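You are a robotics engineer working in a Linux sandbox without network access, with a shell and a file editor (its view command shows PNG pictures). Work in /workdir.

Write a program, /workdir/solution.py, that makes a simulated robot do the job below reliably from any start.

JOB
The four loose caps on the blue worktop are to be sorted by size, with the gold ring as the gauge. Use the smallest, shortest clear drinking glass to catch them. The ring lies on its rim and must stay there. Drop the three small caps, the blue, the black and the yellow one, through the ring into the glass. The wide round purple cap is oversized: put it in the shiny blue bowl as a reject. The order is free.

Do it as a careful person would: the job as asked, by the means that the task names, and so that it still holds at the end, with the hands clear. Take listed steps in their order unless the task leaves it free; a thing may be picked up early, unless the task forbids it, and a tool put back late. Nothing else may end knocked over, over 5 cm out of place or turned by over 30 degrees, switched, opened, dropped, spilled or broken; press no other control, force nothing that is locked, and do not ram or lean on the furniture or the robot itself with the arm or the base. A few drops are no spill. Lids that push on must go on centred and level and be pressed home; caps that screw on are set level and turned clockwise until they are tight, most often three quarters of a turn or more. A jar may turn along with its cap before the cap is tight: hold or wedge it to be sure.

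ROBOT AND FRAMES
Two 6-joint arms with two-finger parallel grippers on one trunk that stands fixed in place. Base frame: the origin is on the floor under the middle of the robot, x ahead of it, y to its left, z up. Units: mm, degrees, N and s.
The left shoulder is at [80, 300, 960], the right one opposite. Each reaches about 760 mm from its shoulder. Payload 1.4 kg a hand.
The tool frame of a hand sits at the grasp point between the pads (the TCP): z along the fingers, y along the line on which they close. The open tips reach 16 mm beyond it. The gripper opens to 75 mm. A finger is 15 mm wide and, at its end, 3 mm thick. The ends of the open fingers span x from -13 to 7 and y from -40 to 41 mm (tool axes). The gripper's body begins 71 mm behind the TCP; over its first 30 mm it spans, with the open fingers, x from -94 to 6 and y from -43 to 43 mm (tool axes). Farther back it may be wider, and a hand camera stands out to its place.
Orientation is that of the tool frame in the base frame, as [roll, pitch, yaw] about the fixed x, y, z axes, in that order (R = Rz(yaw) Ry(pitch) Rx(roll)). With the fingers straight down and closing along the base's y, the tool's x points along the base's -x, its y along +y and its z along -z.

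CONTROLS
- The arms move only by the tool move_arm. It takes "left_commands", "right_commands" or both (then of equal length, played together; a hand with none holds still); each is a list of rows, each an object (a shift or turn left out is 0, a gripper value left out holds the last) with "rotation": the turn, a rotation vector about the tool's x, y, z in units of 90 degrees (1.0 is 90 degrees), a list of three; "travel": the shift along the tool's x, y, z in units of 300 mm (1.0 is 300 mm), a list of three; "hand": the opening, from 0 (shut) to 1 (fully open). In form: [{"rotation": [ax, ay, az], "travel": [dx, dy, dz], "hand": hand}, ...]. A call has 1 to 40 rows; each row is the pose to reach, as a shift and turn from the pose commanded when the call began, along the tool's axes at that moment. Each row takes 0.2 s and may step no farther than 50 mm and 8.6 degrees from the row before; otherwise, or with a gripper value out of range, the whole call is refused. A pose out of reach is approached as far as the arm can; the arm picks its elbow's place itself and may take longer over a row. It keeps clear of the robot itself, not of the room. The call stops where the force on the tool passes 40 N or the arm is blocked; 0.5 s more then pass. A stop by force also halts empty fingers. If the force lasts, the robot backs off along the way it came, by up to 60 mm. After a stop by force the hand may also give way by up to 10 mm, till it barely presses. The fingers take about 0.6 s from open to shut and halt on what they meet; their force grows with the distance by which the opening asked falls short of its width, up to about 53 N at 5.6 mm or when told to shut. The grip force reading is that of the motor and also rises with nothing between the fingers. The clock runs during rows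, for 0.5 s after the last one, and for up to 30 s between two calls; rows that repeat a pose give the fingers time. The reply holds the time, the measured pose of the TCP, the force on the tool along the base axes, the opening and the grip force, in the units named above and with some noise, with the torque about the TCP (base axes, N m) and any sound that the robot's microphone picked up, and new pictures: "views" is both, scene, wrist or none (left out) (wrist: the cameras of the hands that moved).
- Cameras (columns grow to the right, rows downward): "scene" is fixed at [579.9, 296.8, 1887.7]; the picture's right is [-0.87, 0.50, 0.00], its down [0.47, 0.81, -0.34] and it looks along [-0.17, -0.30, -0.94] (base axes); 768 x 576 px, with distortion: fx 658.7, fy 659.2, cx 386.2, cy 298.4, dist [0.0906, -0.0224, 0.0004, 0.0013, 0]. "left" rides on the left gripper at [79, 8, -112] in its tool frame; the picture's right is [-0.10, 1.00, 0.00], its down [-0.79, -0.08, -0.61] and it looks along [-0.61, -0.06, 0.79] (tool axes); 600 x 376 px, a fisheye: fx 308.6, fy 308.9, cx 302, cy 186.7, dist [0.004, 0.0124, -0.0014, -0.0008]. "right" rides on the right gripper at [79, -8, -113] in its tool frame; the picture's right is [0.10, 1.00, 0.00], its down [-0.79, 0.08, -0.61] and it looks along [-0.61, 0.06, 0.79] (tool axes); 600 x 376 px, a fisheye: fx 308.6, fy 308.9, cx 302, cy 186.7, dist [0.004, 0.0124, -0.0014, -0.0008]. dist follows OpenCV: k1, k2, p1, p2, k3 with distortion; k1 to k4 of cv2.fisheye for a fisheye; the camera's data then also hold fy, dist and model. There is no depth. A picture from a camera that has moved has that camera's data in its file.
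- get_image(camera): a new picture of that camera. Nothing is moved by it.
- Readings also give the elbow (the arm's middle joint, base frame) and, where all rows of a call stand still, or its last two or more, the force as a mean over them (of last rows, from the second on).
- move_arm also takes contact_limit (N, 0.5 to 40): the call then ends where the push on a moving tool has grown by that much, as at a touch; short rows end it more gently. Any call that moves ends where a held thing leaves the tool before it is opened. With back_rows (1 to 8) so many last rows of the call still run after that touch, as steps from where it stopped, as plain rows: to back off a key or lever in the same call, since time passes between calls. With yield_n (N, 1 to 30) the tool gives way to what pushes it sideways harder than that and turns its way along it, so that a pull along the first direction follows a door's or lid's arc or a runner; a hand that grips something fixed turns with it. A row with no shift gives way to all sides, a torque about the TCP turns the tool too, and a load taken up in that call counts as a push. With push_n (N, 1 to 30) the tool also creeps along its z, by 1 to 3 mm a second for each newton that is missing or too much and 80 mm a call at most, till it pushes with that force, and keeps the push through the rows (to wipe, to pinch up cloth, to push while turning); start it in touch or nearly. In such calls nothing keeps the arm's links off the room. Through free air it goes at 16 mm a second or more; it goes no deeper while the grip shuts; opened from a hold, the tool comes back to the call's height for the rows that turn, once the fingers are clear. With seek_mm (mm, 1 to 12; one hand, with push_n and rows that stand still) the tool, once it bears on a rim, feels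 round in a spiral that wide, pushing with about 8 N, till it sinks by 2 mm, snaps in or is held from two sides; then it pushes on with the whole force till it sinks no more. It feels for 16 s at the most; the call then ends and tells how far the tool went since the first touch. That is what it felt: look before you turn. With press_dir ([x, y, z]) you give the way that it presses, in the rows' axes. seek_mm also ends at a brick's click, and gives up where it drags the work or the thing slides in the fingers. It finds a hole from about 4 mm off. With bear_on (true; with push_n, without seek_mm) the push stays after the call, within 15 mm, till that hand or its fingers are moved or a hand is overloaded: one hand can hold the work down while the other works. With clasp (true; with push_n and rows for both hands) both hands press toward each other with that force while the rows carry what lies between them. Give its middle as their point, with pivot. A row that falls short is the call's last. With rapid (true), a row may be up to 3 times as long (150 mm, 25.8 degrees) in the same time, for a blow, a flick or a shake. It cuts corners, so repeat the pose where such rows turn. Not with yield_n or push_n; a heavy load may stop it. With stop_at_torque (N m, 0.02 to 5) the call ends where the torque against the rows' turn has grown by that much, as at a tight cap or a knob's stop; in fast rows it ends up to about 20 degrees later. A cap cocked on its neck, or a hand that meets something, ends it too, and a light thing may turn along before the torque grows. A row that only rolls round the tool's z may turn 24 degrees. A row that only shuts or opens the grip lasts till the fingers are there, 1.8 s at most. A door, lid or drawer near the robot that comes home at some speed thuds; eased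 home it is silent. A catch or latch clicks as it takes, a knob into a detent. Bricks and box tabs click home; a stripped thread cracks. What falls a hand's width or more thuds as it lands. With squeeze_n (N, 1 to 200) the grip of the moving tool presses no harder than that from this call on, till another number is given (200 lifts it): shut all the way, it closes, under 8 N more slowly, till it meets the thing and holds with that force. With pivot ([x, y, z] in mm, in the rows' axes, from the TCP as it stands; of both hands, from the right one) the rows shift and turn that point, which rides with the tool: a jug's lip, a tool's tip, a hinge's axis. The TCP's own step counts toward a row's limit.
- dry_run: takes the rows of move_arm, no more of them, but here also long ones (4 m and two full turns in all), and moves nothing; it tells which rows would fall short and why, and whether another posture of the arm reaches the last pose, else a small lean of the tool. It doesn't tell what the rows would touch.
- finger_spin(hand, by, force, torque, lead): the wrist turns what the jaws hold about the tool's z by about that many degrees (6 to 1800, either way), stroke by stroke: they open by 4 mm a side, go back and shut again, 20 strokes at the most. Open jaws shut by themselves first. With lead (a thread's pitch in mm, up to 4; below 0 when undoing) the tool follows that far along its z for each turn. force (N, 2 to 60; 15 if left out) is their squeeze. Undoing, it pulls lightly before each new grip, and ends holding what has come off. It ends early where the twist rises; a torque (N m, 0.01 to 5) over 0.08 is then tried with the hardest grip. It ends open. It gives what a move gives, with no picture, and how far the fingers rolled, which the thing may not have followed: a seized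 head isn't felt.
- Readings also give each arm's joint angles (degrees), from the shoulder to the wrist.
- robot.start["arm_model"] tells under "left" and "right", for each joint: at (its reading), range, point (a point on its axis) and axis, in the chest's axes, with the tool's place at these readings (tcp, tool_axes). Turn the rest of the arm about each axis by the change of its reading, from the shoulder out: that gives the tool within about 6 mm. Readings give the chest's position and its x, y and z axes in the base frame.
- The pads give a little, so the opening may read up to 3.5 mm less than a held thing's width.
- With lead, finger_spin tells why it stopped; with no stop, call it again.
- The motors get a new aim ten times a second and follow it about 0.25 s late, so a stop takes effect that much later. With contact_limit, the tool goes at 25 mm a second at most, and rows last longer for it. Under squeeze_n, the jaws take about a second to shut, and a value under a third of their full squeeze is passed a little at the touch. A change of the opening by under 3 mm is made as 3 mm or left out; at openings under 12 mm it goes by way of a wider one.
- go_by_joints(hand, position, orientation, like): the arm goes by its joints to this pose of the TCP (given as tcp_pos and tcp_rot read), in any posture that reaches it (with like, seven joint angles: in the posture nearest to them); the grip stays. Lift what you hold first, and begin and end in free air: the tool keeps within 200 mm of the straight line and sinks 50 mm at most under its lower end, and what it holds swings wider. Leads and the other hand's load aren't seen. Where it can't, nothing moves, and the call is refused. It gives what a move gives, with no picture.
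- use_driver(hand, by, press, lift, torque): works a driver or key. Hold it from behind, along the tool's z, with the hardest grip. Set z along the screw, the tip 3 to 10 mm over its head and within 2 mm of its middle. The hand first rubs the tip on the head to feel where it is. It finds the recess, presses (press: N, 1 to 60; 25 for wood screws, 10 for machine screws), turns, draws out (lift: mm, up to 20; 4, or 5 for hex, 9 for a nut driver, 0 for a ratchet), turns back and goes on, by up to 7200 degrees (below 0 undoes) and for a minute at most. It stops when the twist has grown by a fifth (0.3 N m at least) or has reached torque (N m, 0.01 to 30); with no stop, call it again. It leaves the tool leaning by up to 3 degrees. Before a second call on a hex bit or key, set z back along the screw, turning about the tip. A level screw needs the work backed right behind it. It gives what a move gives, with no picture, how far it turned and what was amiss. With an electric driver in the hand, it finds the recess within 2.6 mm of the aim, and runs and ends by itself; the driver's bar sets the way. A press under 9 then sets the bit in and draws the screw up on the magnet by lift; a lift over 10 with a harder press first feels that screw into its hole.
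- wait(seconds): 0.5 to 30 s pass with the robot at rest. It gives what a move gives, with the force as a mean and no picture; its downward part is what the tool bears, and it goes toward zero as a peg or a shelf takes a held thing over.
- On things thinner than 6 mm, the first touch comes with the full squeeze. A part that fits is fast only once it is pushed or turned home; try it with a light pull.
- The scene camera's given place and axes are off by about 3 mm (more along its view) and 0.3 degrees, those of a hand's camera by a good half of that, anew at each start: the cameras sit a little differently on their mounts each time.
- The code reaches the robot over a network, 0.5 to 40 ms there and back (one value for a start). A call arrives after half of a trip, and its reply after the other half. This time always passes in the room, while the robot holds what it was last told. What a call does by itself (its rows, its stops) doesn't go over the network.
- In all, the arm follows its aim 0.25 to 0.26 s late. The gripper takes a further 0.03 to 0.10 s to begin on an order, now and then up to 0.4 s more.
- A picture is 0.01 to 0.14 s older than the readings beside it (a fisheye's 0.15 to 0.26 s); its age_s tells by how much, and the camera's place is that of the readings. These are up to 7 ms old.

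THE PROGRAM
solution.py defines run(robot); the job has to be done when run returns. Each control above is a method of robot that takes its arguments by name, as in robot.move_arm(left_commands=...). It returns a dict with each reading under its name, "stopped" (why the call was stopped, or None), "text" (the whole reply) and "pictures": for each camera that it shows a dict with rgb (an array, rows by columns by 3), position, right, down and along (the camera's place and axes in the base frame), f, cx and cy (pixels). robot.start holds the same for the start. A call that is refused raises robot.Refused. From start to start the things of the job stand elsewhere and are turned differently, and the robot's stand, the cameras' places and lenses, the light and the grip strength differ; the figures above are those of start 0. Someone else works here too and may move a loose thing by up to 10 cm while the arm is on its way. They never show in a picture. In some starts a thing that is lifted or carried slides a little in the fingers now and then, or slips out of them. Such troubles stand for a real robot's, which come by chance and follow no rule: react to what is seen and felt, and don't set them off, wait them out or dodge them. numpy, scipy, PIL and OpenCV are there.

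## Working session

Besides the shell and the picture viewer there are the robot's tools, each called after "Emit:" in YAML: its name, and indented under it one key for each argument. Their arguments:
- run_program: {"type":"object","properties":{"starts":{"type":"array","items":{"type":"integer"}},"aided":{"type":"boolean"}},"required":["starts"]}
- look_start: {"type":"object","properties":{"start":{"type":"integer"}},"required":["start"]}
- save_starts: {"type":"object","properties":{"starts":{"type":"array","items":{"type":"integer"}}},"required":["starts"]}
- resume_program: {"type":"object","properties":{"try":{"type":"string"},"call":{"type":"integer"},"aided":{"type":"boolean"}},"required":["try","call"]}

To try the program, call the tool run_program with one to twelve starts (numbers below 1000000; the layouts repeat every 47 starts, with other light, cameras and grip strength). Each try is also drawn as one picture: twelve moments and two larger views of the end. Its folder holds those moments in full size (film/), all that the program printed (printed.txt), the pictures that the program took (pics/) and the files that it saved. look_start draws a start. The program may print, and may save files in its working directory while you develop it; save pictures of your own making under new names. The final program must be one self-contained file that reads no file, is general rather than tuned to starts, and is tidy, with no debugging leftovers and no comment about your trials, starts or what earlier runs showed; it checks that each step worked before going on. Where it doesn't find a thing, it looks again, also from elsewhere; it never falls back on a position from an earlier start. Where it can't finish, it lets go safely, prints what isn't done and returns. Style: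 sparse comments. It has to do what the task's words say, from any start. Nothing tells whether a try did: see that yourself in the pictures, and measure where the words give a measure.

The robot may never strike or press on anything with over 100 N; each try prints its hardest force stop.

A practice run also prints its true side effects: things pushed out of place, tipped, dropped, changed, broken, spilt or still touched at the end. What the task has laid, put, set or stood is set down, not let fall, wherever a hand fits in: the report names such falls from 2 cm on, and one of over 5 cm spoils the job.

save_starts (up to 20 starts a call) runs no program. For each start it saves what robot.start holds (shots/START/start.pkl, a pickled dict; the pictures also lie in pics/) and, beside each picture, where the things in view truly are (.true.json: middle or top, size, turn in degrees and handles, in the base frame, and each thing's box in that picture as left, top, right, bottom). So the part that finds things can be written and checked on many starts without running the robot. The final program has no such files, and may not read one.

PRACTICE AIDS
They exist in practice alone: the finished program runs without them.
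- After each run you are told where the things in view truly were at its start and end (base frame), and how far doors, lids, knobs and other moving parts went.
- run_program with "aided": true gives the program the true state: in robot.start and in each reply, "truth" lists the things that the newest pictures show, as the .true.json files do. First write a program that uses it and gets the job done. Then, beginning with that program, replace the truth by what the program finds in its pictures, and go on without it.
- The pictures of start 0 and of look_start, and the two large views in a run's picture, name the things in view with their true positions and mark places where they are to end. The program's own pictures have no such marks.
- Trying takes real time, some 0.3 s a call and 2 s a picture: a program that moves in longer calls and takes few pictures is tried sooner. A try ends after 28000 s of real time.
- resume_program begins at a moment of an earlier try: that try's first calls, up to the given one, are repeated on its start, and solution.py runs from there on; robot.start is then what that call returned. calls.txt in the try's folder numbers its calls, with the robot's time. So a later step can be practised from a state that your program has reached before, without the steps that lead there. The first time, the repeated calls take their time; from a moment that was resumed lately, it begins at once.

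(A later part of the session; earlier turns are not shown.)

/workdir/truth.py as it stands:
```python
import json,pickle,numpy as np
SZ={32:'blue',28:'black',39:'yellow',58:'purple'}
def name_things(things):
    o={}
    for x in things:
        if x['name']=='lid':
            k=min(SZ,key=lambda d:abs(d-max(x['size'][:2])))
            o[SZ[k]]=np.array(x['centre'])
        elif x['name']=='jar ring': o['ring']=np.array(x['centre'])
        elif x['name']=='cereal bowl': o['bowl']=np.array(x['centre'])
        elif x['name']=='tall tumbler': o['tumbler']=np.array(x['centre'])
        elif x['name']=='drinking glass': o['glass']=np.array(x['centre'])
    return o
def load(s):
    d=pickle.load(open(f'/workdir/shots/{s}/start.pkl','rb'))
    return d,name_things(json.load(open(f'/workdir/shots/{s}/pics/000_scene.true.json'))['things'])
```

```bash
mkdir -p /workdir/src; cd /workdir; cat > src/a_vision.py <<'E'
"""Drop the three small caps through the gold ring into the glass; put the purple cap in the bowl.

The scene camera finds the things. A hand finds its own true pose by matching the worktop's speckle
in its camera with the scene picture, and checks each target itself before it grips or lets go.
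Units are mm and degrees.
"""
import copy
from dataclasses import dataclass, field
from itertools import product

import cv2
import numpy as np
from scipy.ndimage import map_coordinates, maximum_filter
from scipy.optimize import least_squares
from scipy.spatial.transform import Rotation

UP = np.array([0.0, 0.0, 1.0])
WORKTOP = 914.0
RING_TOP = WORKTOP + 106
AREA = (400.0, -520.0, 440, 1020)  # mapped part of the room: first x, first y, length, width

# Outer shape as (radius, height over the middle), and the height of the middle when upright.
SHAPES = {
    "yellow": ([(19.5, -9), (19.5, 9)], WORKTOP + 9),
    "black": ([(14, -9), (14, 9)], WORKTOP + 9),
    "blue": ([(16, -9), (16, 9)], WORKTOP + 9),
    "purple": ([(29, -20), (29, 20)], WORKTOP + 20),
    "ring": ([(37, -8), (37, 8)], RING_TOP - 8),
    "bowl": ([(33, -28), (50, -14), (60, 3), (68, 28)], WORKTOP + 28),
}
CAPS = ("yellow", "black", "blue", "purple")


def unit(v):
    return v / np.maximum(np.linalg.norm(v, axis=-1, keepdims=True), 1e-9)


def ramp(x, zero, one):
    return np.clip((x - zero) / (one - zero), 0, 1)


def turn(vector):
    return Rotation.from_rotvec(vector, degrees=True).as_matrix()


def level(angle):
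    return np.array([np.cos(np.radians(angle)), np.sin(np.radians(angle)), 0.0])


def sample(image, pixels):
    return map_coordinates(image, [pixels[..., 1], pixels[..., 0]], order=1, cval=np.nan)


@dataclass
class Thing:
    name: str
    centre: np.ndarray
    axis: np.ndarray = field(default_factory=UP.copy)
    score: float = 0.0

    @property
    def radius(self):
        return SHAPES[self.name][0][-1][0]

    @property
    def half_height(self):
        return SHAPES[self.name][0][-1][1]

    @property
    def lying(self):
        return abs(self.axis[2]) < 0.7

    def points(self, count=48):
        a = unit(np.cross(self.axis, UP if self.lying else level(0)))
        angles = np.linspace(0, 2 * np.pi, count, endpoint=False)[:, None]
        circle = np.cos(angles) * a + np.sin(angles) * np.cross(self.axis, a)
        return np.vstack([self.centre + r * circle + h * self.axis for r, h in SHAPES[self.name][0]])

    def apart(self, other):
        return float(np.linalg.norm((self.centre - other.centre)[:2]))


class View:
    """A picture with its camera."""

    def __init__(self, picture):
        self.position = np.array(picture["position"], float)
        u, _, vt = np.linalg.svd(np.column_stack([picture[k] for k in ("right", "down", "along")]))
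        self.axes = u @ vt
        self.focal = np.array([picture["f"], picture.get("fy", picture["f"])])
        self.middle = np.array([picture["cx"], picture["cy"]])
        self.dist = np.array(picture.get("dist", np.zeros(5)), float)
        self.fisheye = picture.get("model") == "fisheye"
        self.log = np.log(cv2.GaussianBlur(picture["rgb"].astype(np.float32), (0, 0), 0.6) + 8)
        self.white = np.zeros(3)

    def project(self, points):
        q = (points - self.position) @ self.axes
        k = self.dist
        if self.fisheye:
            r = np.maximum(np.hypot(q[..., 0], q[..., 1]), 1e-9)
            t = np.arctan2(r, q[..., 2])
            scale = t * np.polyval([*k[3::-1], 1], t * t) / r
            return q[..., :2] * scale[..., None] * self.focal + self.middle
        x, y = q[..., 0] / q[..., 2], q[..., 1] / q[..., 2]
        r2 = x * x + y * y
        scale = np.polyval([k[4], k[1], k[0], 1], r2)
        bent = [x * scale + 2 * k[2] * x * y + k[3] * (r2 + 2 * x * x),
                y * scale + 2 * k[3] * x * y + k[2] * (r2 + 2 * y * y)]
        return np.stack(bent, -1) * self.focal + self.middle

    def moved(self, rotation, shift, pivot):
        view = copy.copy(self)
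        view.axes = rotation @ self.axes
        view.position = pivot + shift + rotation @ (self.position - pivot)
        return view

    def from_above(self, image, height, step=1):
        """The image laid on a level plane over AREA, and where that plane is well seen."""
        x, y = np.mgrid[0:AREA[2]:step, 0:AREA[3]:step]
        points = np.dstack([x + AREA[0], y + AREA[1], np.full(x.shape, height)])
        u, v = self.project(points).astype(np.float32).transpose(2, 0, 1)
        seen = (u > 2) & (v > 2) & (u < image.shape[1] - 3) & (v < image.shape[0] - 3)
        seen &= unit(self.position - points)[..., 2] > 0.22
        return cv2.remap(image.astype(np.float32), u, v, cv2.INTER_CUBIC), seen

    def speckle(self):
        flat, seen = self.from_above(self.log.mean(2), WORKTOP)
        fine = cv2.GaussianBlur(flat, (0, 0), 0.8) - cv2.GaussianBlur(flat, (0, 0), 3)
        return fine * seen / (np.sqrt(cv2.GaussianBlur(fine * fine, (0, 0), 5)) + 0.004), seen

    def balance(self, worktop_points):
        pixels = self.project(worktop_points)
        self.white = np.array([np.nanmedian(sample(self.log[..., c], pixels)) for c in range(3)])

    def likeness(self, name):
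        """From 0 to 1, how much each pixel has this thing's colour, relative to the worktop's."""
        r, g, b = (self.log - self.white).transpose(2, 0, 1)
        light, warm, green = (r + g + b) / 3, r - b, g - (r + b) / 2
        if name == "yellow":
            return ramp(warm, 0.5, 1.2) * ramp(green, 0.1, 0.3)
        if name == "black":
            return (ramp(2 * np.minimum(warm, 0.25) - light, 0.05, 0.85)
                    * ramp(warm, 0.55, 0.4) * ramp(abs(green), 0.2, 0.1))
        if name in ("blue", "bowl"):
            return ramp(warm, -0.08, -0.5) * ramp(abs(green), 0.35, 0.2)
        if name == "purple":
            return ramp(green, -0.08, -0.36) * ramp(warm, 0.45, 0.2)
        if name == "ring":
            return ramp(warm, 0.2, 0.55) * ramp(green, 0.01, 0.11)
        return ((abs(warm) < 0.25) & (abs(green) < 0.1) & (abs(light) < 0.6)).astype(np.float32)


def match_speckle(view, reference, reach, half=13):
    """Worktop points, each with the pixel of the view at which it shows."""
    flat, seen = view.speckle()
    wide, pairs = half + reach, []
    for i, j in product(*(range(wide, n - wide, half) for n in AREA[2:])):
        patch = np.s_[i - half:i + half + 1, j - half:j + half + 1]
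        if not seen[patch].all():
            continue
        around = reference[i - wide:i + wide + 1, j - wide:j + wide + 1]
        score = cv2.matchTemplate(around, flat[patch], cv2.TM_CCOEFF_NORMED)
        a, b = np.unravel_index(score.argmax(), score.shape)
        if score[a, b] > 0.52 and 0 < min(a, b) and max(a, b) < 2 * reach:
            da, db = ((p - q) / (2 * (p + q - 2 * m) - 1e-9)
                      for p, m, q in (score[a - 1:a + 2, b], score[a, b - 1:b + 2]))
            pairs.append([[i + a + da - reach, j + b + db - reach, 0], [i, j, 0]])
    pairs = np.reshape(pairs, (-1, 2, 3)) + [AREA[0], AREA[1], WORKTOP]
    return pairs[:, 0], view.project(pairs[:, 1])


def locate(view, reference, pivot, reaches):
    """Turn about the pivot and shift that bring the view to its true place, with the points that agree."""
    x = np.zeros(6)
    for reach in reaches:
        points, pixels = match_speckle(view.moved(turn(x[:3]), x[3:], pivot), reference, reach)
        if len(points) < 40:
            return None

        def misfit(x):
            return (view.moved(turn(x[:3]), x[3:], pivot).project(points) - pixels).ravel()

        for loss in ("soft_l1", "cauchy"):
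            x = least_squares(lambda x: np.r_[misfit(x), 0.1 * x], x, loss=loss, f_scale=0.5 + reach / 15).x
    agree = np.linalg.norm(misfit(x).reshape(-1, 2), axis=1) < 0.7
    if agree.sum() < 50 or agree.mean() < 0.65:
        return None
    return turn(x[:3]), x[3:], points[agree]


def outline(view, thing, count=64):
    """Evenly spread pixels on a thing's outline, their outward normals and the points they show."""
    points = thing.points()
    pixels = view.project(points)
    hull = cv2.convexHull(pixels.astype(np.float32), returnPoints=False).ravel()
    hull = np.r_[hull, hull[0]]
    edges = np.diff(pixels[hull], axis=0)
    along = np.r_[0, np.cumsum(np.linalg.norm(edges, axis=1))]
    at = (np.arange(count) + 0.5) * along[-1] / count
    points = np.column_stack([np.interp(at, along, column) for column in points[hull].T])
    pixels = view.project(points)
    normals = unit(edges[np.searchsorted(along, at) - 1] @ [[0, -1], [1, 0]])
    normals *= np.sign(np.sum(normals * (pixels - pixels.mean(0)), axis=1))[:, None]
    return pixels, normals, points


def fit(view, like, guess, reach, free=2):
    """Move a thing, along the first `free` base axes, till its outline lies on the colour's edge."""
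    thing = copy.deepcopy(guess)
    for span in (reach, reach, reach / 2 + 1, 3, 2, 2):
        pixels, normals, points = outline(view, thing)
        offsets = np.arange(-span, span + 0.1, 0.25)
        across = pixels[:, None] + offsets[:, None] * normals[:, None]
        step = sample(like, across - 1.2 * normals[:, None]) - sample(like, across + 1.2 * normals[:, None])
        step = np.nan_to_num(step)
        edge = offsets[np.argmax(step * (1 - 0.3 * (offsets / span) ** 2), axis=1)]
        strength = ramp(step.max(1), 0.05, 0.3)
        slope = np.column_stack([np.sum((view.project(points + e) - pixels) * normals, axis=1)
                                 for e in np.eye(3)[:free]])
        shift = np.zeros(free)
        for _ in range(6):
            weight = strength / (1 + ((edge - slope @ shift) / (0.3 * span)) ** 2)
            shift = np.linalg.solve(slope.T @ (slope * weight[:, None]) + 0.01 * np.eye(free),
                                    slope.T @ (weight * edge))
        thing.centre[:free] += shift
    thing.score = float(np.mean(strength * ramp(abs(edge - slope @ shift), 2.0, 1.0)))
    if thing.name != "ring":
        inner = pixels.mean(0) + np.multiply.outer([0.3, 0.55, 0.8], pixels - pixels.mean(0))
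        thing.score *= float(ramp(np.nan_to_num(sample(like, inner)).mean(), 0.1, 0.45))
    return thing


def blobs(view, like, name, region, count):
    """The most likely places of a thing, by a round filter on the view from above."""
    radius, middle = SHAPES[name][0][-1][0], SHAPES[name][1]
    height = middle if name in CAPS else middle + SHAPES[name][0][-1][1]
    flat, seen = view.from_above(like, height, 2)
    half = int(radius / 2) + 6
    r = 2 * np.hypot(*np.mgrid[-half:half + 1, -half:half + 1])
    inside = (r < radius) & (r > (radius - 8 if name == "ring" else -1))
    outside = (abs(r - radius) < 12 + 4 * (name == "ring")) & ~inside
    response = cv2.filter2D(flat, -1, inside / inside.sum() - outside / outside.sum()) * seen * region
    peaks = np.argwhere((response == maximum_filter(response, 9)) & (response > 0.1))
    peaks = sorted(peaks, key=lambda p: -response[tuple(p)])[:count]
    return [Thing(name, np.array([AREA[0] + 2 * i, AREA[1] + 2 * j, middle]), score=response[i, j])
            for i, j in peaks]


def worktop_region(view):
    """Mask of the worktop over AREA, in steps of 2 mm."""
    flat, seen = view.from_above(view.likeness("worktop"), WORKTOP, 2)
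    mask = cv2.morphologyEx(((flat > 0.5) & seen).astype(np.uint8), cv2.MORPH_OPEN, np.ones((11, 11)))
    contours, _ = cv2.findContours(mask, cv2.RETR_EXTERNAL, cv2.CHAIN_APPROX_SIMPLE)
    large = [c for c in contours if cv2.contourArea(c) > 0.3 * max(map(cv2.contourArea, contours))]
    return cv2.fillConvexPoly(np.zeros_like(mask), cv2.convexHull(np.vstack(large)), 1)
E
cat > t_scene.py <<'E'
import sys,time; sys.path.insert(0,'src')
from a_vision import *
from truth import load
np.set_printoptions(precision=2,suppress=True,linewidth=200)
R={k:[] for k in SHAPES}; ims=[]
for s in range(60):
    d,o=load(s); v=View(d['pictures']['scene'])
    x,y=np.mgrid[520:760:8,-320:320:8]; v.balance(np.dstack([x,y,x*0+WORKTOP]))
    reg=worktop_region(v)
    if s<20:
        fl,_=v.from_above(d['pictures']['scene']['rgb'],WORKTOP,2); ims.append((np.clip(fl,0,255)*(.4+.6*reg[...,None])).astype(np.uint8)[:,:,::-1])
    for k in SHAPES:
        like=v.likeness(k); c=blobs(v,like,k,reg,6)
        f=[fit(v,like,b,4) for b in c] if k!='ring' else c
        good=[t for t in f if np.linalg.norm((t.centre-o[k])[:2])<18]; bad=[t for t in f if np.linalg.norm((t.centre-o[k])[:2])>=18]
        g=max(good,key=lambda t:t.score,default=None); b=max(bad,key=lambda t:t.score,default=None)
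        gs=g.score if g else 0; bs=b.score if b else 0
        R[k].append((gs,bs))
        if gs-bs<.2: print(s,k,round(gs,2),round(bs,2),b and b.centre-o['blue'])
for k,r in R.items():
    r=np.array(r); print(k,'true',np.percentile(r[:,0],[0,5,50]),'false',np.percentile(r[:,1],[50,95,100]))
cv2.imwrite('v/a.png',np.vstack([np.hstack(ims[i:i+3]) for i in range(0,18,3)]))
E
time python3 t_scene.py
```

```text
8 black 0.85 0.69 [-54.47  92.83   0.  ]
20 black 0.93 0.82 [-29.8   98.91   0.  ]
24 black 1.0 0.9 [ -34.19 -335.35    0.  ]
27 black 0.99 0.86 [ -31.32 -344.02    0.  ]
31 black 1.0 0.84 [ -37.11 -339.54    0.  ]
33 black 0.91 0.72 [ -28.07 -338.84    0.  ]
34 black 0.88 0.79 [ -30.13 -343.79    0.  ]
35 black 0.89 0.85 [ -32.59 -337.19    0.  ]
38 black 1.0 0.83 [ -33.29 -337.72    0.  ]
40 black 0.9 0.91 [ -34.57 -336.33    0.  ]
43 black 1.0 0.85 [ -34.99 -343.23    0.  ]
44 yellow 0.74 0.55 [174.27 213.95   0.  ]
44 black 0.83 0.63 [-57.16  87.85   0.  ]
48 yellow 0.52 0.42 [127.94 203.4    0.  ]
49 black 0.98 0.84 [ -37.28 -337.48    0.  ]
59 black 1.0 0.91 [ -35.09 -337.88    0.  ]
yellow true [0.52 0.69 0.96] false [0.27 0.49 0.55]
black true [0.83 0.86 0.96] false [0.64 0.86 0.91]
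blue true [0.92 0.98 1.  ] false [0.47 0.59 0.66]
purple true [0.66 0.78 0.98] false [0.33 0.43 0.46]
ring true [0.58 0.64 0.76] false [0.34 0.4  0.42]
bowl true [0.49 0.54 0.7 ] false [0.13 0.26 0.29]
real	0m13.854s
user	0m13.565s
sys	0m0.691s
```

View /workdir/v/a.png

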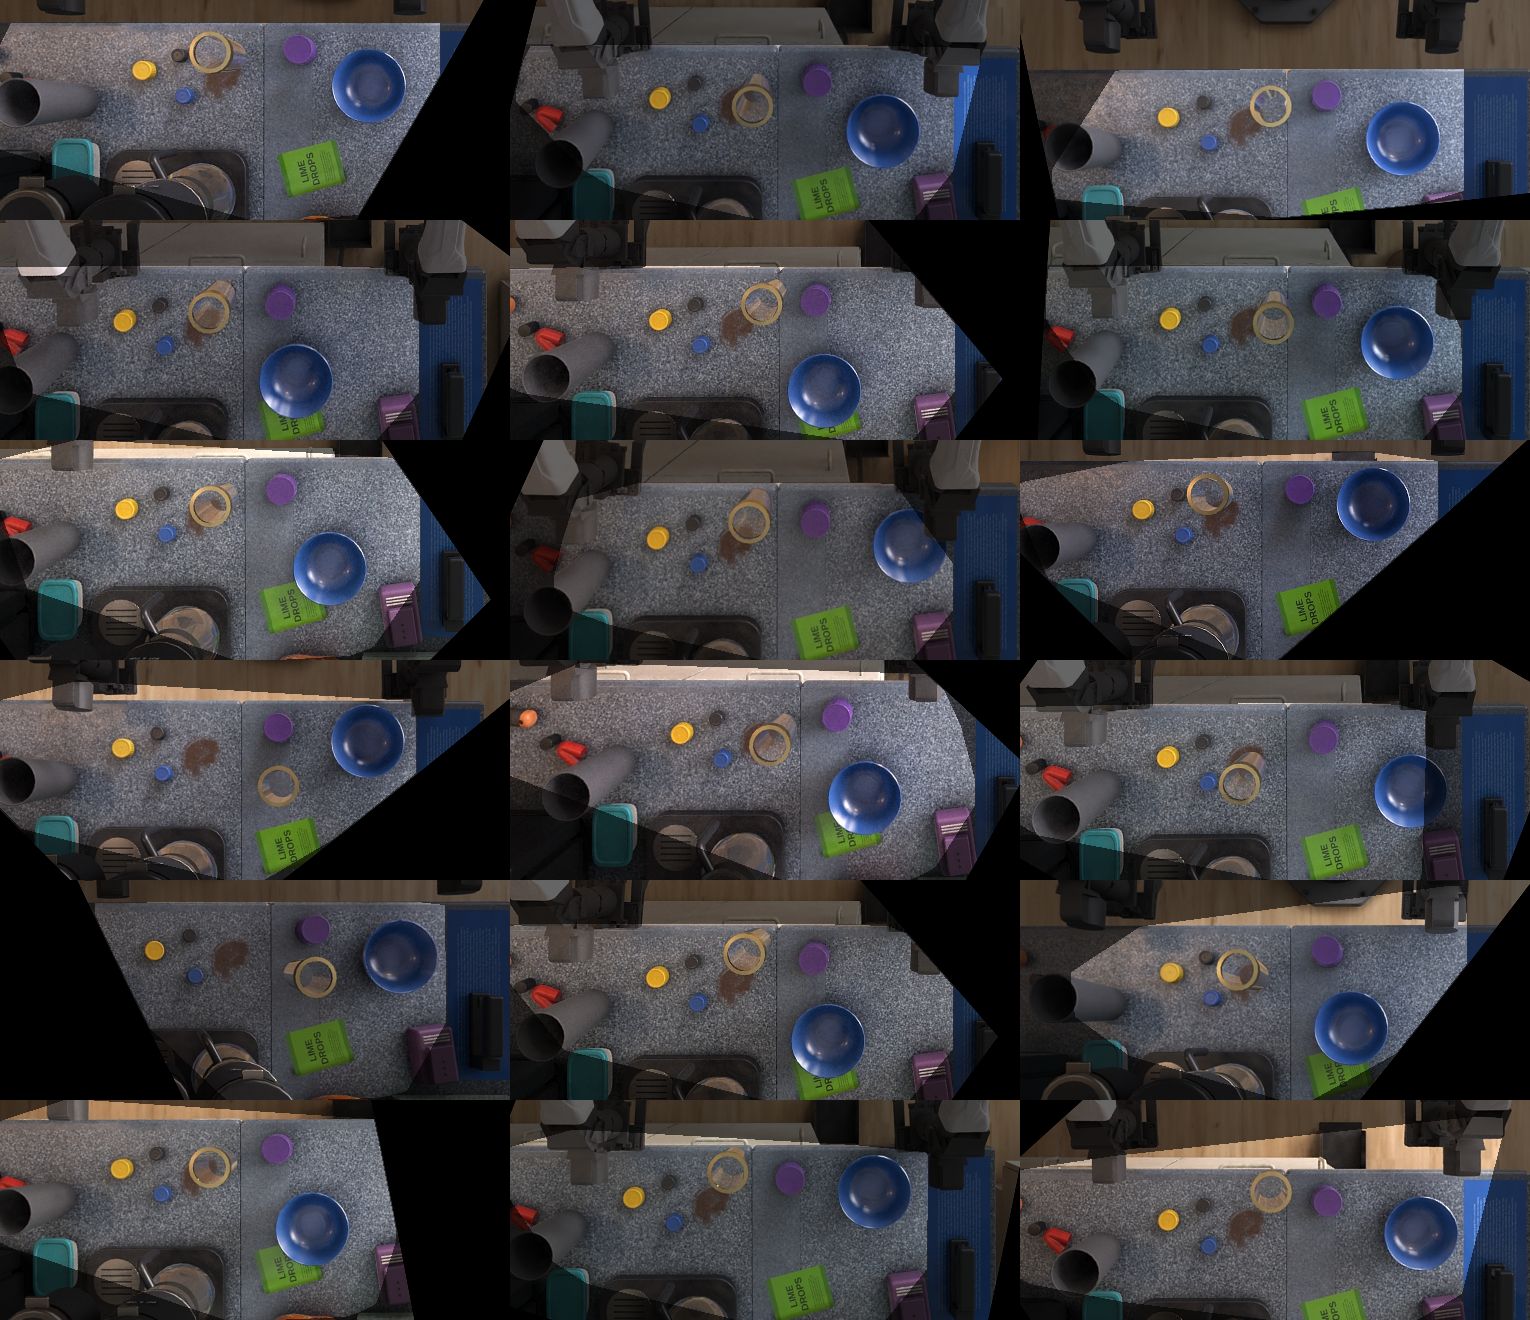

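```bash
cd /workdir; cat > src/b_plan.py <<'E'


SIDE = {"left": 1, "right": -1}
CARRY = RING_TOP + 55  # height of the TCP between places
LENS = np.array([79.0, 0.0, -112.0])


@dataclass
class Pose:
    position: np.ndarray
    rotation: np.ndarray

    def shifted(self, by):
        return Pose(self.position + by, self.rotation)

    def carry(self, points):
        return self.position + points @ self.rotation.T

    def toward(self, other, share):
        swing = Rotation.from_matrix(other.rotation @ self.rotation.T).as_rotvec(degrees=True)
        return Pose(self.position + share * (other.position - self.position), turn(share * swing) @ self.rotation)

    def gap(self, other):
        """Distance and angle to another pose."""
        swing = Rotation.from_matrix(other.rotation @ self.rotation.T)
        return np.linalg.norm(other.position - self.position), np.degrees(swing.magnitude())


def attitude(heading, tilt, bank=0):
    """Fingers tilted from straight down toward the heading, and banked about it."""
    return turn([0, 0, heading]) @ turn([bank, 0, 0]) @ turn([0, -tilt, 0]) @ np.diag([-1.0, 1, -1])


def hand_points(opening):
    """Points on the fingers, the gripper's body and its camera, in the tool frame."""
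    points = []
    for z in np.r_[16:-72:-8, -78, -86]:
        back = np.interp(-z, [-16, 0, 45, 60, 71], [-9, -19, -55, -73, -94])
        thick = np.interp(-z, [-16, 20, 71], [3, 9, 24])
        for x, y, side in product(np.linspace(back, 7, 5), (0, thick), (-1, 1)):
            points.append([x, side * (opening / 2 + y), z])
    points += product(np.linspace(-94, 6, 7), np.linspace(-43, 43, 5), (-71, -86, -101))
    points += [[-44, 0, z] + 31 * level(a) for z, a in product((-120, -145, -170), range(0, 360, 45))]
    points += [[x, y, -120] for x, y in product(range(0, 80, 12), (-10, 10))]
    cube = np.array(list(product((-12, 0, 12), (-21, 0, 21), (-12, 0, 12)))) @ turn([0, -37.6, 0]).T
    return np.vstack([points, cube + [86, 0, -121]])


def bowl_floor(radius):
    return WORKTOP + 6 + 50 * (np.maximum(radius - 25, 0) / 42) ** 2


def clearance(points, things):
    """Smallest distance from the points to any of the things."""
    least = np.inf
    for thing in things:
        out = np.linalg.norm(points[:, :2] - thing.centre[:2], axis=1)
        radius, top = thing.radius, thing.centre[2] + (thing.radius if thing.lying else thing.half_height)
        if thing.name == "bowl":
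            r = np.linspace(0, 69, 15)
            wall = np.hypot(out[:, None] - r, points[:, 2:] - np.minimum(bowl_floor(r), top)).min(1) - 2
            distance = np.where((out < radius) & (points[:, 2] < bowl_floor(out)), -wall, wall)
        else:
            side, over = out - radius - 5 * thing.lying, points[:, 2] - top
            distance = np.where((side > 0) & (over > 0), np.hypot(side, over), np.maximum(side, over))
        least = min(least, distance.min())
    return least


class Dropped(Exception):
    pass


class Blocked(Exception):
    pass


class Arm:
    """One arm, commanded in true poses: what its readings are off by is taken out."""

    def __init__(self, robot, name):
        self.robot, self.name = robot, name
        self.base = np.array([60.0, 300.0 * SIDE[name], 960.0])
        self.reply = robot.start
        self.offset, self.twist = np.zeros(3), np.eye(3)
        self.white = None
        self.command = self.reading

    @property
    def reading(self):
        rotation = Rotation.from_euler("xyz", self.reply[f"{self.name}_tcp_rot"], degrees=True)
        return Pose(np.array(self.reply[f"{self.name}_tcp_pos"], float), rotation.as_matrix())

    @property
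    def pose(self):
        reading = self.reading
        return Pose(reading.position + self.offset, reading.rotation @ self.twist)

    @property
    def opening(self):
        return self.reply[f"{self.name}_grip_width"]

    def as_read(self, pose):
        return Pose(pose.position - self.offset, pose.rotation @ self.twist.T)

    def bearing(self, point):
        return np.degrees(np.arctan2(*(point - self.base)[1::-1]))

    def slack(self, pose):
        """How far a pose lies within the arm's reach and joint ranges; below 0 it is out of them."""
        pose = self.as_read(pose)
        wrist = pose.carry(np.array([-44.0, 0, -167]))
        tool = turn([0, 0, -self.bearing(wrist)]) @ pose.rotation
        pitch = np.arctan2(tool[0, 2], -tool[2, 2])
        out = np.linalg.norm((wrist - self.base)[:2]) - 20 - 74 * np.sin(pitch)
        up = wrist[2] - self.base[2] + 74 * np.cos(pitch)
        span, upper, fore = np.hypot(out, up), 264.0, 252.3
        slope = np.arctan2(up, out) - np.arccos(min((span ** 2 + fore ** 2 - upper ** 2) / (2 * span * fore), 1))
        bend, sway, roll = np.degrees([slope - pitch, np.arcsin(tool[1, 2]), np.arctan2(tool[1, 0], tool[1, 1])])
        return min(upper + fore - span, 2 * (88 - abs(bend + 75.8)), 80 - abs(sway), 105 - abs(roll))

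    def tilted(self, position, heading, least, slack=8):
        """The pose at this position with the smallest tilt that the arm reaches."""
        poses = (Pose(position, attitude(heading, tilt)) for tilt in np.arange(least, 92, 2))
        return next((pose for pose in poses if self.slack(pose) > slack), None)

    def play(self, aims, step=30, hand=None, rest=2, **options):
        """Command these poses, as read, one after the other in one call."""
        start, path = self.command, [self.command]
        for aim in aims:
            distance, angle = path[-1].gap(aim)
            count = max(1, int(np.ceil(max(distance / step, angle / 5))))
            path += [path[-1].toward(aim, (i + 1) / count) for i in range(count)]
        path = path[1:] + [path[-1]] * rest
        for first in range(0, len(path), 40):
            rows = [{"travel": (start.rotation.T @ (pose.position - start.position) / 300).tolist(),
                     "rotation": (Rotation.from_matrix(start.rotation.T @ pose.rotation).as_rotvec(True) / 90).tolist(),
                     **({} if hand is None else {"hand": float(np.clip(hand / 75, 0, 1))})}
                    for pose in path[first:first + 40]]
            self.reply = self.robot.move_arm(**{f"{self.name}_commands": rows}, **options)
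            start = self.command = path[first:first + 40][-1]
            if self.reply["stopped"] or self.command.gap(self.reading)[0] > 25:
                self.command = self.reading
            if self.reply["stopped"]:
                raise Blocked(self.reply["stopped"])

    def go(self, *poses, **options):
        self.play([self.as_read(pose) for pose in poses], **options)

    def settle(self, pose, within=1.2, tries=5):
        """Go to a nearby pose, making up for what the joints' friction leaves; tell what is left."""
        for _ in range(tries):
            aim, now = self.as_read(pose), self.reading
            if now.gap(aim)[0] < within:
                break
            position = self.command.position + aim.position - now.position
            rotation = aim.rotation @ now.rotation.T @ self.command.rotation
            self.play([Pose(position, rotation)], step=10, rest=1)
        return self.pose.gap(pose)[0]

    def grip(self, opening, **options):
        self.play([self.command], hand=opening, rest=3, **options)


@dataclass
class Grasp:
    at: Pose
    hover: Pose
    above: Pose
    opening: float
    width: float


def fingertip_pose(contact, rotation):
    """The pose that brings the fingers' lowest corner to this point."""
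    return Pose(contact - rotation @ [7, 0, 16], rotation)


def plan_grasp(arm, cap, obstacles, liked_tilt):
    """The reachable grasp, with its way in and out, that keeps best clear of the other things."""
    bearing = arm.bearing(cap.centre)
    ways = [(bearing + swing, 2 * cap.radius) for swing in range(-64, 65, 8)]
    if cap.lying:
        along = np.degrees(np.arctan2(cap.axis[1], cap.axis[0]))
        ways = [(bearing + (along + side - bearing + 90) % 180 - 90, width)
                for side, width in ((0, 2 * cap.radius), (90, 2 * cap.half_height))]
    options = sorted(((0.1 * abs(heading - bearing) + 0.25 * abs(tilt - liked_tilt) + 0.4 * abs(bank),
                       heading, width, tilt, bank)
                      for (heading, width), tilt, bank in product(ways, range(20, 57, 3), (0, -7, 7, -14, 14))))
    best, best_merit = None, -np.inf
    for cost, heading, width, tilt, bank in options:
        if -cost < best_merit:
            break
        opening, ahead = min(width + 20, 75), level(heading)
        height = max(WORKTOP + 3 + opening / 2 * np.sin(np.radians(abs(bank))), cap.centre[2] - 7)
        at = fingertip_pose(np.r_[cap.centre[:2], height] - 2 * ahead, attitude(heading, tilt, bank))
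        hovers = (at.shifted(55 * UP - back * ahead) for back in (20, 35, 50))
        hover = next((pose for pose in hovers if arm.slack(pose) > 4), None)
        above = hover and arm.tilted(np.r_[hover.position[:2], CARRY], heading, tilt)
        if above is None or arm.slack(at) < 2:
            continue
        hand = hand_points(opening)
        camera_room = at.carry(hand[hand[:, 2] < -100])[:, 2].min() - WORKTOP
        path = [a.toward(b, share) for a, b in ((at, hover), (hover, above)) for share in (0, 0.25, 0.5, 0.75)]
        room = clearance(np.vstack([pose.carry(hand) for pose in path]), obstacles)
        merit = (-cost - 1.5 * max(16 - room, 0) - 1.5 * max(14 - camera_room, 0)
                 - max(8 - arm.slack(at), 0))
        if room > 1 and camera_room > 4 and merit > best_merit:
            best, best_merit = Grasp(at, hover, above, opening, width), merit
            best.info = (round(heading - bearing), tilt, bank, round(room), round(camera_room), round(arm.slack(at)))
    return best


def held_at(pose, held):
    """Where a held cap, given in the tool frame, is when the hand is at this pose."""
    return Thing(held.name, pose.carry(held.centre), pose.rotation @ held.axis)


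def plan_drop(arm, held, ring, liked_tilt):
    """Poses that bring the cap over the middle of the ring: to look from, and to let go."""
    heading = arm.bearing(ring.centre)
    hand = hand_points(2 * held.radius + 12)
    for slack, tilt in product((8, 2), np.arange(liked_tilt, 90, 2)):
        pose = Pose(ring.centre - attitude(heading, tilt) @ held.centre, attitude(heading, tilt))
        lowest = min(held_at(pose, held).points()[:, 2].min(), pose.carry(hand[hand[:, 2] > 0])[:, 2].min())
        pose = pose.shifted((ring.centre[2] + ring.half_height + 5 - lowest) * UP)
        if arm.slack(pose) > slack:
            looks = (Pose(np.r_[pose.position[:2], CARRY] - back * level(heading), pose.rotation)
                     for back in (20, 35, 50, 65))
            return next((look for look in looks if arm.slack(look) > 3), None), pose
    return None, None


def plan_set_down(arm, held, bowl, obstacles, liked_tilt):
    """Poses that bring the cap onto the bowl's floor: high over it, just over the rim, and to let go."""
    bearing, hand = arm.bearing(bowl.centre), hand_points(min(2 * held.radius + 12, 75))
    best, least_cost = None, np.inf
    for short, swing, tilt in product((0, 7, 14, 21, 28), (0, -12, 12, -24, 24), np.arange(liked_tilt, 80, 3)):
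        cost = 0.3 * short + 0.1 * abs(swing) + 0.2 * (tilt - liked_tilt)
        if cost > least_cost:
            continue
        rotation, ahead = attitude(bearing + swing, tilt), level(bearing + swing)
        pose = Pose(bowl.centre - short * level(bearing) - rotation @ held.centre, rotation)
        cap = held_at(pose, held).points()
        pose = pose.shifted(np.max(bowl_floor(np.linalg.norm((cap - bowl.centre)[:, :2], axis=1)) - cap[:, 2]) * UP)
        for lift in range(1, 26, 4):
            at = pose.shifted(lift * UP)
            if arm.slack(at) < 2:
                break
            if (clearance(at.carry(hand), [bowl]) < 4
                    or at.carry(hand[hand[:, 2] < -100])[:, 2].min() < WORKTOP + 8):
                continue
            over = arm.tilted(at.position + 50 * UP - 8 * ahead, bearing + swing, tilt, 2)
            above = arm.tilted(np.r_[at.position[:2], CARRY] - 40 * ahead, bearing + swing, tilt, 4)
            if over and above:
                path = [a.toward(b, share) for a, b in ((at, over), (over, above)) for share in (0, 0.33, 0.66)]
                points = np.vstack([p.carry(hand) for p in path])
                room = clearance(points, obstacles)
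                fall = held_at(at, held).centre[2] - bowl_floor(held.radius) - held.half_height
                cost += fall + 1.5 * max(15 - room, 0) + 0.5 * max(8 - arm.slack(at), 0)
                if room > 3 and clearance(points, [bowl]) > 2 and cost < least_cost:
                    best, least_cost = (above, over, at), cost
                    plan_set_down.info = (short, swing, tilt, lift, round(fall), round(room), round(arm.slack(at)))
            break
    return best
E
cat > t_plan.py <<'E'
import sys,time
exec(open('src/a_vision.py').read()+open('src/b_plan.py').read())
from truth import load
class Rb: pass
for s in range(47):
    d,o=load(s); rb=Rb(); rb.start=d
    T={k:Thing(k,o[k].astype(float)) for k in SHAPES}
    arms={h:Arm(rb,h) for h in SIDE}; line=f'{s} '; t0=time.time()
    for k in CAPS:
        cap=T.pop(k); arm=arms['left' if k=='purple' else 'right']
        g=plan_grasp(arm,cap,list(T.values()),41)
        if g is None: line+=f'{k} NONE '; continue
        line+=f'{k[:3]}{tuple(map(int,g.info))} '
        held=Thing(k,g.at.rotation.T@(cap.centre-g.at.position),g.at.rotation.T@UP)
        if k=='purple':
            p=plan_set_down(arm,held,T['bowl'],[T['ring']],g.info[1]); line+=f'{p and tuple(map(int,plan_set_down.info))}'
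        elif k=='yellow':
            l,p=plan_drop(arm,held,T['ring'],g.info[1]); line+=f'drop {p and int(np.degrees(np.arccos(-p.rotation[2,2])))} {l is not None} '
    print(line.replace(', ',','),round(time.time()-t0,1))
E
python3 t_plan.py
```

```text
0 yel(0,41,0,24,40,80) drop 41 True bla(0,41,0,19,40,80) blu(0,41,0,21,40,74) pur(0,41,0,36,50,80) (0,0,41,1,1,189,80) 0.0
1 yel(0,41,0,23,40,80) drop 45 True bla(0,41,0,40,40,80) blu(0,41,0,37,40,30) pur(0,41,0,34,50,80) (0,0,41,1,1,155,41) 0.0
2 yel(0,41,0,23,40,45) drop 55 True bla(0,41,0,55,40,59) blu(0,47,0,51,26,12) pur(0,41,0,28,50,47) (0,0,44,1,2,156,12) 0.0
3 yel(0,41,0,22,40,80) drop 41 True bla(0,41,0,39,40,80) blu(0,41,0,40,40,41) pur(0,41,0,32,50,69) (0,0,53,5,10,97,11) 0.3
4 yel(0,41,0,23,40,80) drop 42 True bla(0,41,0,54,40,80) blu(0,41,0,76,40,30) pur(-24,41,0,18,50,62) (0,0,56,9,15,68,8) 0.4
5 yel(0,41,0,23,40,80) drop 45 True bla(0,41,0,54,40,80) blu(0,41,0,55,40,30) pur(0,41,0,23,50,80) (0,0,41,1,1,144,58) 0.0
6 yel(0,41,0,22,40,80) drop 41 True bla(0,41,0,41,40,80) blu(0,41,0,37,40,80) pur(0,41,0,41,50,80) (0,0,41,1,1,144,17) 0.0
7 yel(0,41,0,23,40,80) drop 41 True bla(0,41,0,46,40,80) blu(0,41,0,54,40,30) pur(0,41,0,27,50,80) (0,0,41,1,1,201,80) 0.0
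8 yel(0,41,0,22,40,80) drop 41 True bla(40,41,0,16,40,51) blu(32,41,0,19,40,57) pur(8,41,0,16,50,74) (0,0,41,1,1,210,80) 0.3
9 yel(0,41,0,22,40,80) drop 66 True bla(0,41,0,57,40,80) blu(0,41,0,151,40,41) pur(0,41,0,37,50,69) (0,0,41,1,1,102,80) 0.0
10 yel(0,41,0,26,40,80) drop 42 True bla(0,41,0,51,40,80) blu(0,41,0,45,40,59) pur(0,41,0,36,50,80) (0,0,41,1,1,91,28) 0.0
11 yel(0,41,0,23,40,80) drop 49 True bla(0,41,0,37,40,80) blu(0,41,7,17,41,29) pur(0,41,0,73,50,80) (0,0,41,1,1,219,38) 0.1
12 yel(0,41,0,24,40,80) drop 56 True bla(0,41,0,53,40,80) blu(0,41,0,123,40,74) pur(0,41,0,40,50,80) (0,0,41,1,1,92,80) 0.0
13 yel(0,41,0,23,40,80) drop 41 True bla(0,41,0,47,40,80) blu(0,41,0,55,40,30) pur(0,41,0,26,50,80) (0,0,53,5,10,98,15) 0.3
14 yel(0,41,0,23,40,80) drop 46 True bla(0,41,0,26,40,80) blu(0,41,7,16,41,29) pur(0,41,0,56,50,80) (0,0,50,5,9,121,6) 0.3
15 yel(0,41,0,22,40,80) drop 41 True bla(0,41,0,48,40,80) blu(0,41,0,41,40,80) pur(0,41,0,43,50,80) (0,0,41,1,1,115,6) 0.0
16 yel(0,41,0,22,40,80) drop 41 True bla(0,41,0,49,40,80) blu(0,41,0,52,40,41) pur(0,41,0,24,50,69) (0,0,41,1,1,182,80) 0.0
17 yel(0,41,0,23,40,45) drop 45 True bla(0,41,0,53,40,59) blu(0,47,0,59,26,12) pur(0,41,0,22,50,47) (0,0,41,1,1,193,29) 0.0
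18 yel(0,41,0,22,40,80) drop 61 True bla(0,41,0,57,40,80) blu(0,41,0,121,40,41) pur(48,41,0,16,50,22) (0,0,41,1,1,103,80) 0.2
19 yel(0,41,0,23,40,80) drop 52 True bla(0,41,0,54,40,80) blu(16,50,0,16,18,64) pur(0,41,0,62,50,80) (0,0,53,5,10,119,14) 0.4
20 yel(0,41,0,25,40,80) drop 61 True bla(0,41,0,52,40,80) blu(0,44,0,17,33,30) pur(0,41,0,46,50,80) (0,0,41,1,1,205,80) 0.0
21 yel(0,41,0,25,40,80) drop 41 True bla(56,41,0,19,40,24) blu(16,41,0,16,40,11) pur(0,41,0,53,50,80) (0,0,47,1,4,144,10) 0.4
22 yel(0,41,0,23,40,80) drop 45 True bla(0,41,0,21,40,80) blu(16,41,0,16,40,25) pur(0,41,0,47,50,80) (0,0,47,1,4,134,10) 0.1
23 yel(0,41,0,23,40,80) drop 52 True bla(0,41,0,54,40,80) blu(0,44,7,16,33,43) pur(0,41,0,54,50,80) (0,0,53,5,10,97,16) 0.4
24 yel(0,41,0,22,40,80) drop 41 True bla(0,41,0,23,40,80) blu(0,41,0,25,40,80) pur(0,41,0,48,50,80) (0,0,41,1,1,233,80) 0.0
25 yel(0,41,0,25,40,80) drop 50 True bla(0,41,0,34,40,80) blu(0,41,7,20,41,15) pur(0,41,0,68,50,80) (0,0,47,1,4,134,3) 0.2
26 yel(0,41,0,22,40,50) drop 42 True bla(0,41,0,57,40,70) blu(0,44,0,64,33,9) pur(-16,41,0,16,50,23) (0,0,62,9,18,130,12) 0.3
27 yel(0,41,0,23,40,80) drop 45 True bla(0,41,0,54,40,80) blu(0,41,0,69,40,30) pur(-8,41,0,17,50,74) (0,0,41,1,1,171,80) 0.0
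28 yel(0,41,0,23,40,80) drop 42 True bla(0,41,0,50,40,80) blu(0,41,0,54,40,30) pur(0,41,0,21,50,80) (0,0,41,1,1,176,64) 0.0
29 yel(0,41,0,22,40,80) drop 49 True bla(0,41,0,48,40,80) blu(8,44,0,16,33,53) pur(0,41,0,55,50,69) (0,0,41,1,1,202,49) 0.0
30 yel(0,41,0,22,40,50) drop 50 True bla(0,41,0,25,40,70) blu(8,47,0,18,26,20) pur(0,41,0,62,50,29) (7,0,68,17,28,128,10) 0.2
31 yel(0,41,0,23,40,80) drop 50 True bla(0,41,0,54,40,80) blu(0,41,0,58,40,30) pur(0,41,0,35,50,80) (0,0,41,1,1,177,80) 0.0
32 yel(0,41,0,22,40,80) drop 41 True bla(16,41,0,16,40,67) blu(8,41,7,17,41,67) pur(0,41,0,40,50,80) (0,0,41,1,1,213,80) 0.1
33 yel(0,41,0,24,40,80) drop 41 True bla(0,41,0,27,40,80) blu(16,44,0,17,33,67) pur(0,41,0,54,50,80) (0,0,41,1,1,227,80) 0.1
34 yel(0,41,0,24,40,80) drop 46 True bla(0,41,0,53,40,80) blu(0,41,0,27,40,74) pur(0,41,0,73,50,80) (0,0,41,1,1,208,80) 0.0
35 yel(0,41,0,23,40,80) drop 41 True bla(0,44,0,16,33,80) blu(0,41,0,20,40,30) pur(0,41,0,54,50,80) (0,0,53,5,10,137,3) 0.4
36 yel(0,41,0,23,40,80) drop 45 True bla(0,41,0,23,40,80) blu(0,41,7,16,41,29) pur(0,41,0,33,50,80) (0,0,41,1,1,201,71) 0.1
37 yel(0,41,0,22,40,80) drop 41 True bla(0,41,0,49,40,80) blu(0,41,0,38,40,80) pur(64,47,0,17,36,35) (0,0,47,5,5,144,80) 0.8
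38 yel(0,41,0,25,40,80) drop 67 True bla(0,41,0,52,40,80) blu(0,41,0,79,40,16) pur(0,41,0,60,50,80) (0,0,41,1,1,164,66) 0.0
39 yel(0,41,0,23,40,80) drop 55 True bla(0,41,0,54,40,80) blu(0,41,0,23,40,30) pur(0,41,0,36,50,80) (0,0,41,1,1,176,67) 0.0
40 yel(0,41,0,26,40,80) drop 41 True bla(48,44,0,17,33,44) blu(8,41,0,21,40,58) pur(0,41,0,36,50,80) (0,0,41,1,1,212,80) 0.3
41 yel(0,41,0,24,40,80) drop 41 True bla(0,41,0,53,40,80) blu(0,41,0,38,40,74) pur(0,41,0,41,50,80) (0,0,41,1,1,80,25) 0.0
42 yel(0,41,0,22,40,50) drop 63 True bla(0,41,0,57,40,70) blu(0,44,0,58,33,9) pur(0,41,0,64,50,29) (0,0,44,1,2,176,15) 0.0
43 yel(0,41,0,23,40,80) drop 41 True bla(0,41,0,49,40,80) blu(0,41,0,54,40,30) pur(0,41,0,22,50,80) (0,0,41,1,1,160,52) 0.0
44 yel(0,41,0,23,40,80) drop 46 True bla(0,41,0,31,40,80) blu(0,41,0,17,40,30) pur(0,41,0,29,50,80) (0,0,44,1,2,113,10) 0.0
45 yel(0,41,0,23,40,80) drop 41 True bla(0,41,0,54,40,80) blu(0,41,0,74,40,30) pur(-56,32,7,14,69,30) (0,0,32,1,4,128,47) 1.6
46 yel(0,41,0,25,40,80) drop 41 True bla(0,41,7,20,41,73) blu(0,41,0,19,40,16) pur(0,41,0,52,50,80) (0,0,44,1,2,159,7) 0.1
```

```bash
cd /workdir; cat > src/c_job.py <<'E'


SQUEEZE = 25


class Retry(Exception):
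    pass


class Job:
    def __init__(self, robot):
        self.robot = robot
        self.arms = {name: Arm(robot, name) for name in SIDE}
        self.things, self.done = {}, set()
        self.reference = self.region = None

    def park(self, arm):
        arm.go(Pose(np.array([300.0, 330.0 * SIDE[arm.name], CARRY]), attitude(0, 35)), step=40)

    def scene(self):
        view = View(self.robot.get_image(camera="scene")["pictures"]["scene"])
        x, y = np.mgrid[520:760:8, -320:320:8]
        view.balance(np.dstack([x, y, np.full(x.shape, WORKTOP)]))
        return view

    def survey(self):
        view = self.scene()
        if self.reference is None:
            self.reference, self.region = view.speckle()[0], worktop_region(view)
        for name in ("ring", "bowl", *CAPS):
            like = view.likeness(name)
            found = blobs(view, like, name, self.region, 6)
            if name != "ring":
                found = [fit(view, like, thing, 4) for thing in found]
            if name in CAPS:
                found = [t for t in found if t.apart(self.things["ring"]) > 40 and t.centre[1] > -400]
            best = max(found, key=lambda t: t.score, default=None)
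            print("scene", name, best and (best.centre.round(1), round(best.score, 2)))
            self.things.pop(name, None)
            if best and best.score > 0.48 and name not in self.done:
                self.things[name] = best

    def look(self, arm):
        view = View(self.robot.get_image(camera=arm.name)["pictures"][arm.name])
        reading, pose = arm.reading, arm.pose
        view = view.moved(pose.rotation @ reading.rotation.T, arm.offset, reading.position)
        found = locate(view, self.reference, pose.position, (30, 8, 4) if arm.white is None else (12, 4))
        if found:
            rotation, shift, points = found
            view = view.moved(rotation, shift, pose.position)
            arm.offset = arm.offset + shift
            arm.twist = reading.rotation.T @ rotation @ pose.rotation
            view.balance(points)
            arm.white = view.white
            print("located", arm.name, shift.round(1), Rotation.from_matrix(rotation).as_rotvec(True).round(1), len(points))
        else:
            print("not located")
            view.white = arm.white
        return view, bool(found)

    def calibrate(self, arm, near):
        for short, swing in ((100, 0), (140, 12), (70, -12)):
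            heading = arm.bearing(near)
            pose = arm.tilted(np.r_[near[:2], CARRY] - short * level(heading), heading + swing, 30)
            arm.go(pose, step=40)
            if self.look(arm)[1]:
                return

    def pick(self, arm, cap, liked_tilt):
        obstacles = [t for t in self.things.values() if t is not cap]
        if arm.white is None:
            self.calibrate(arm, cap.centre)
        grasp = plan_grasp(arm, cap, obstacles, liked_tilt)
        if grasp is None:
            raise Retry("no way to grasp it")
        print("grasp", cap.name, grasp.info)
        arm.go(grasp.above, grasp.hover, hand=grasp.opening)
        view, located = self.look(arm)
        seen = fit(view, view.likeness(cap.name), cap, 10)
        print("wrist", cap.name, (seen.centre - cap.centre).round(1), round(seen.score, 2))
        if seen.score < 0.5 or seen.apart(cap) > 8:
            arm.go(grasp.above)
            raise Retry("it is not where it was")
        at = grasp.at.shifted(seen.centre - cap.centre)
        arm.go(at.toward(grasp.hover, 0.3), step=20)
        arm.settle(at.toward(grasp.hover, 0.15), within=2)
        left = arm.settle(at)
        pose = arm.pose
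        arm.grip(0, squeeze_n=SQUEEZE)
        print("gripped", round(left, 1), (pose.position - at.position).round(1), arm.opening, arm.reply[arm.name + "_grip_force"])
        if abs(arm.opening - grasp.width) > 5:
            arm.grip(grasp.opening)
            arm.go(grasp.hover, grasp.above)
            raise Retry("the grip missed")
        held = Thing(cap.name, pose.rotation.T @ (seen.centre - pose.position) * [1, 0, 1], pose.rotation.T @ cap.axis)
        arm.go(grasp.hover, step=20, rest=0)
        arm.go(grasp.above)
        return held, grasp.info[1]

    def drop(self, arm, held, tilt):
        ring = self.things["ring"]
        look, at = plan_drop(arm, held, ring, tilt)
        arm.go(look)
        view, located = self.look(arm)
        seen = fit(view, view.likeness("ring"), ring, 12, 3)
        print("wrist ring", (seen.centre - ring.centre).round(1), round(seen.score, 2), arm.opening)
        if seen.score < 0.4 or seen.apart(ring) > 15:
            self.park(arm)
            self.survey()
            return self.drop(arm, held, tilt)
        at = at.shifted(seen.centre - ring.centre)
        arm.go(at.toward(look, 0.45), step=20)
        arm.settle(at.shifted(7 * UP), within=2)
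        left = arm.settle(at)
        view, located = self.look(arm)
        again = fit(view, view.likeness("ring"), seen, 8, 3)
        print("release", round(left, 1), "ring again", (again.centre - seen.centre).round(1), round(again.score, 2),
              "cap off", (held_at(arm.pose, held).centre - again.centre).round(1), arm.opening)
        arm.grip(2 * held.radius + 12)
        print("sound", [line for line in arm.reply["text"].split("\n") if "sound" in line or "hear" in line])
        arm.go(look, step=20)

    def set_down(self, arm, held, tilt):
        bowl = self.things["bowl"]
        above, over, at = plan_set_down(arm, held, bowl, [self.things["ring"]], tilt)
        print("set down", plan_set_down.info)
        arm.go(above)
        view, located = self.look(arm)
        seen = fit(view, view.likeness("bowl"), bowl, 10)
        print("wrist bowl", (seen.centre - bowl.centre).round(1), round(seen.score, 2), arm.opening)
        if seen.score < 0.25 or seen.apart(bowl) > 15:
            self.park(arm)
            self.survey()
            return self.set_down(arm, held, tilt)
        arm.go(over, step=20)
        self.look(arm)
        arm.go(at.toward(over, 0.35), step=15)
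        arm.settle(at.toward(over, 0.15), within=2)
        left = arm.settle(at, within=1.5, tries=3)
        print("release", round(left, 1), (arm.pose.position - at.position).round(1), arm.opening)
        self.look(arm)
        arm.grip(min(2 * held.radius + 12, 75))
        arm.go(over, above, step=20)

    def work(self):
        for arm in self.arms.values():
            arm.go(Pose(arm.pose.position + [-15, 0, 105], attitude(0, 5)), step=40, rest=0)
            self.park(arm)
        self.survey()
        for name in CAPS:
            arm = self.arms["left" if name == "purple" else "right"]
            for _ in range(4):
                if name not in self.things:
                    print(name, "not found")
                    break
                try:
                    held, tilt = self.pick(arm, self.things[name], 44)
                    (self.set_down if name == "purple" else self.drop)(arm, held, tilt)
                    self.done.add(name)
                except (Retry, Blocked) as trouble:
                    print("TROUBLE", name, trouble, arm.opening, arm.pose.position.round())
                    arm.go(arm.tilted(np.r_[arm.pose.position[:2] - [20, 0], CARRY], arm.bearing(arm.pose.position), 41))
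                self.park(arm)
                self.survey()
                if name in self.done:
                    break


def run(robot):
    Job(robot).work()
E
cat > src/z_debug.py <<'E'


import pickle as _pk, builtins as _bi
_LOG = []; _TXT = []
def print(*a):
    _TXT.append(' '.join(map(str, a)))
_fit, _run, _init = fit, run, View.__init__
_PICS = []
def _vinit(self, picture):
    _init(self, picture); self.index = len(_PICS); _PICS.append(picture); print('   [pic', self.index, 'fish' if self.fisheye else 'scene', 'call', _CALLS[0], ']')
View.__init__ = _vinit
_CALLS = [0]
def fit(view, like, guess, reach, free=2):
    out = _fit(view, like, guess, reach, free)
    if view.fisheye:
        _LOG.append(dict(pic=view.index, position=view.position, axes=view.axes, white=view.white, name=guess.name,
                         guess=guess.centre, axis=guess.axis, out=out.centre, score=out.score, reach=reach, free=free))
    return out
class _Spy:
    def __init__(s, r): s._r = r; s.start = r.start
    def __getattr__(s, k):
        f = getattr(s._r, k)
        def g(**kw):
            r = f(**kw); _CALLS[0] += 1
            extra = [l for l in r['text'].split('\n') if l and not l.startswith(('left_', 'right_', 'chest', 'clock', 'taken', 'left joints', 'right joints'))]
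            if extra: print('   <', _CALLS[0], k, extra, '>')
            if 'truth' in r and k == 'get_image' and kw['camera'] == 'scene':
                print('   truth', [(t['name'][:5], t['size'][0], t['centre'], t['tilt']) for t in r['truth'] if t['name'] in ('lid', 'jar ring', 'cereal bowl', 'drinking glass')])
            return r
        return g
def run(robot):
    try:
        _run(_Spy(robot))
    except Exception:
        import traceback; print(traceback.format_exc()); _bi.print('CRASH')
    finally:
        open('log.txt', 'w').write('\n'.join(_TXT) + '\n')
        _pk.dump((_PICS, _LOG), open('log.pkl', 'wb'))
        _bi.print('\n'.join(t[:130] for t in _TXT if t.startswith(('TROUBLE', 'Not done', 'All', 'Trouble'))))
E
cat > build.sh <<'E'
#!/bin/bash
cd /workdir
cat src/a_vision.py src/b_plan.py src/c_job.py > solution.py
[ "$1" = final ] || cat src/z_debug.py >> solution.py
python3 -c "import solution"
E
chmod +x build.sh; ./build.sh
```

```text
(no output)
```

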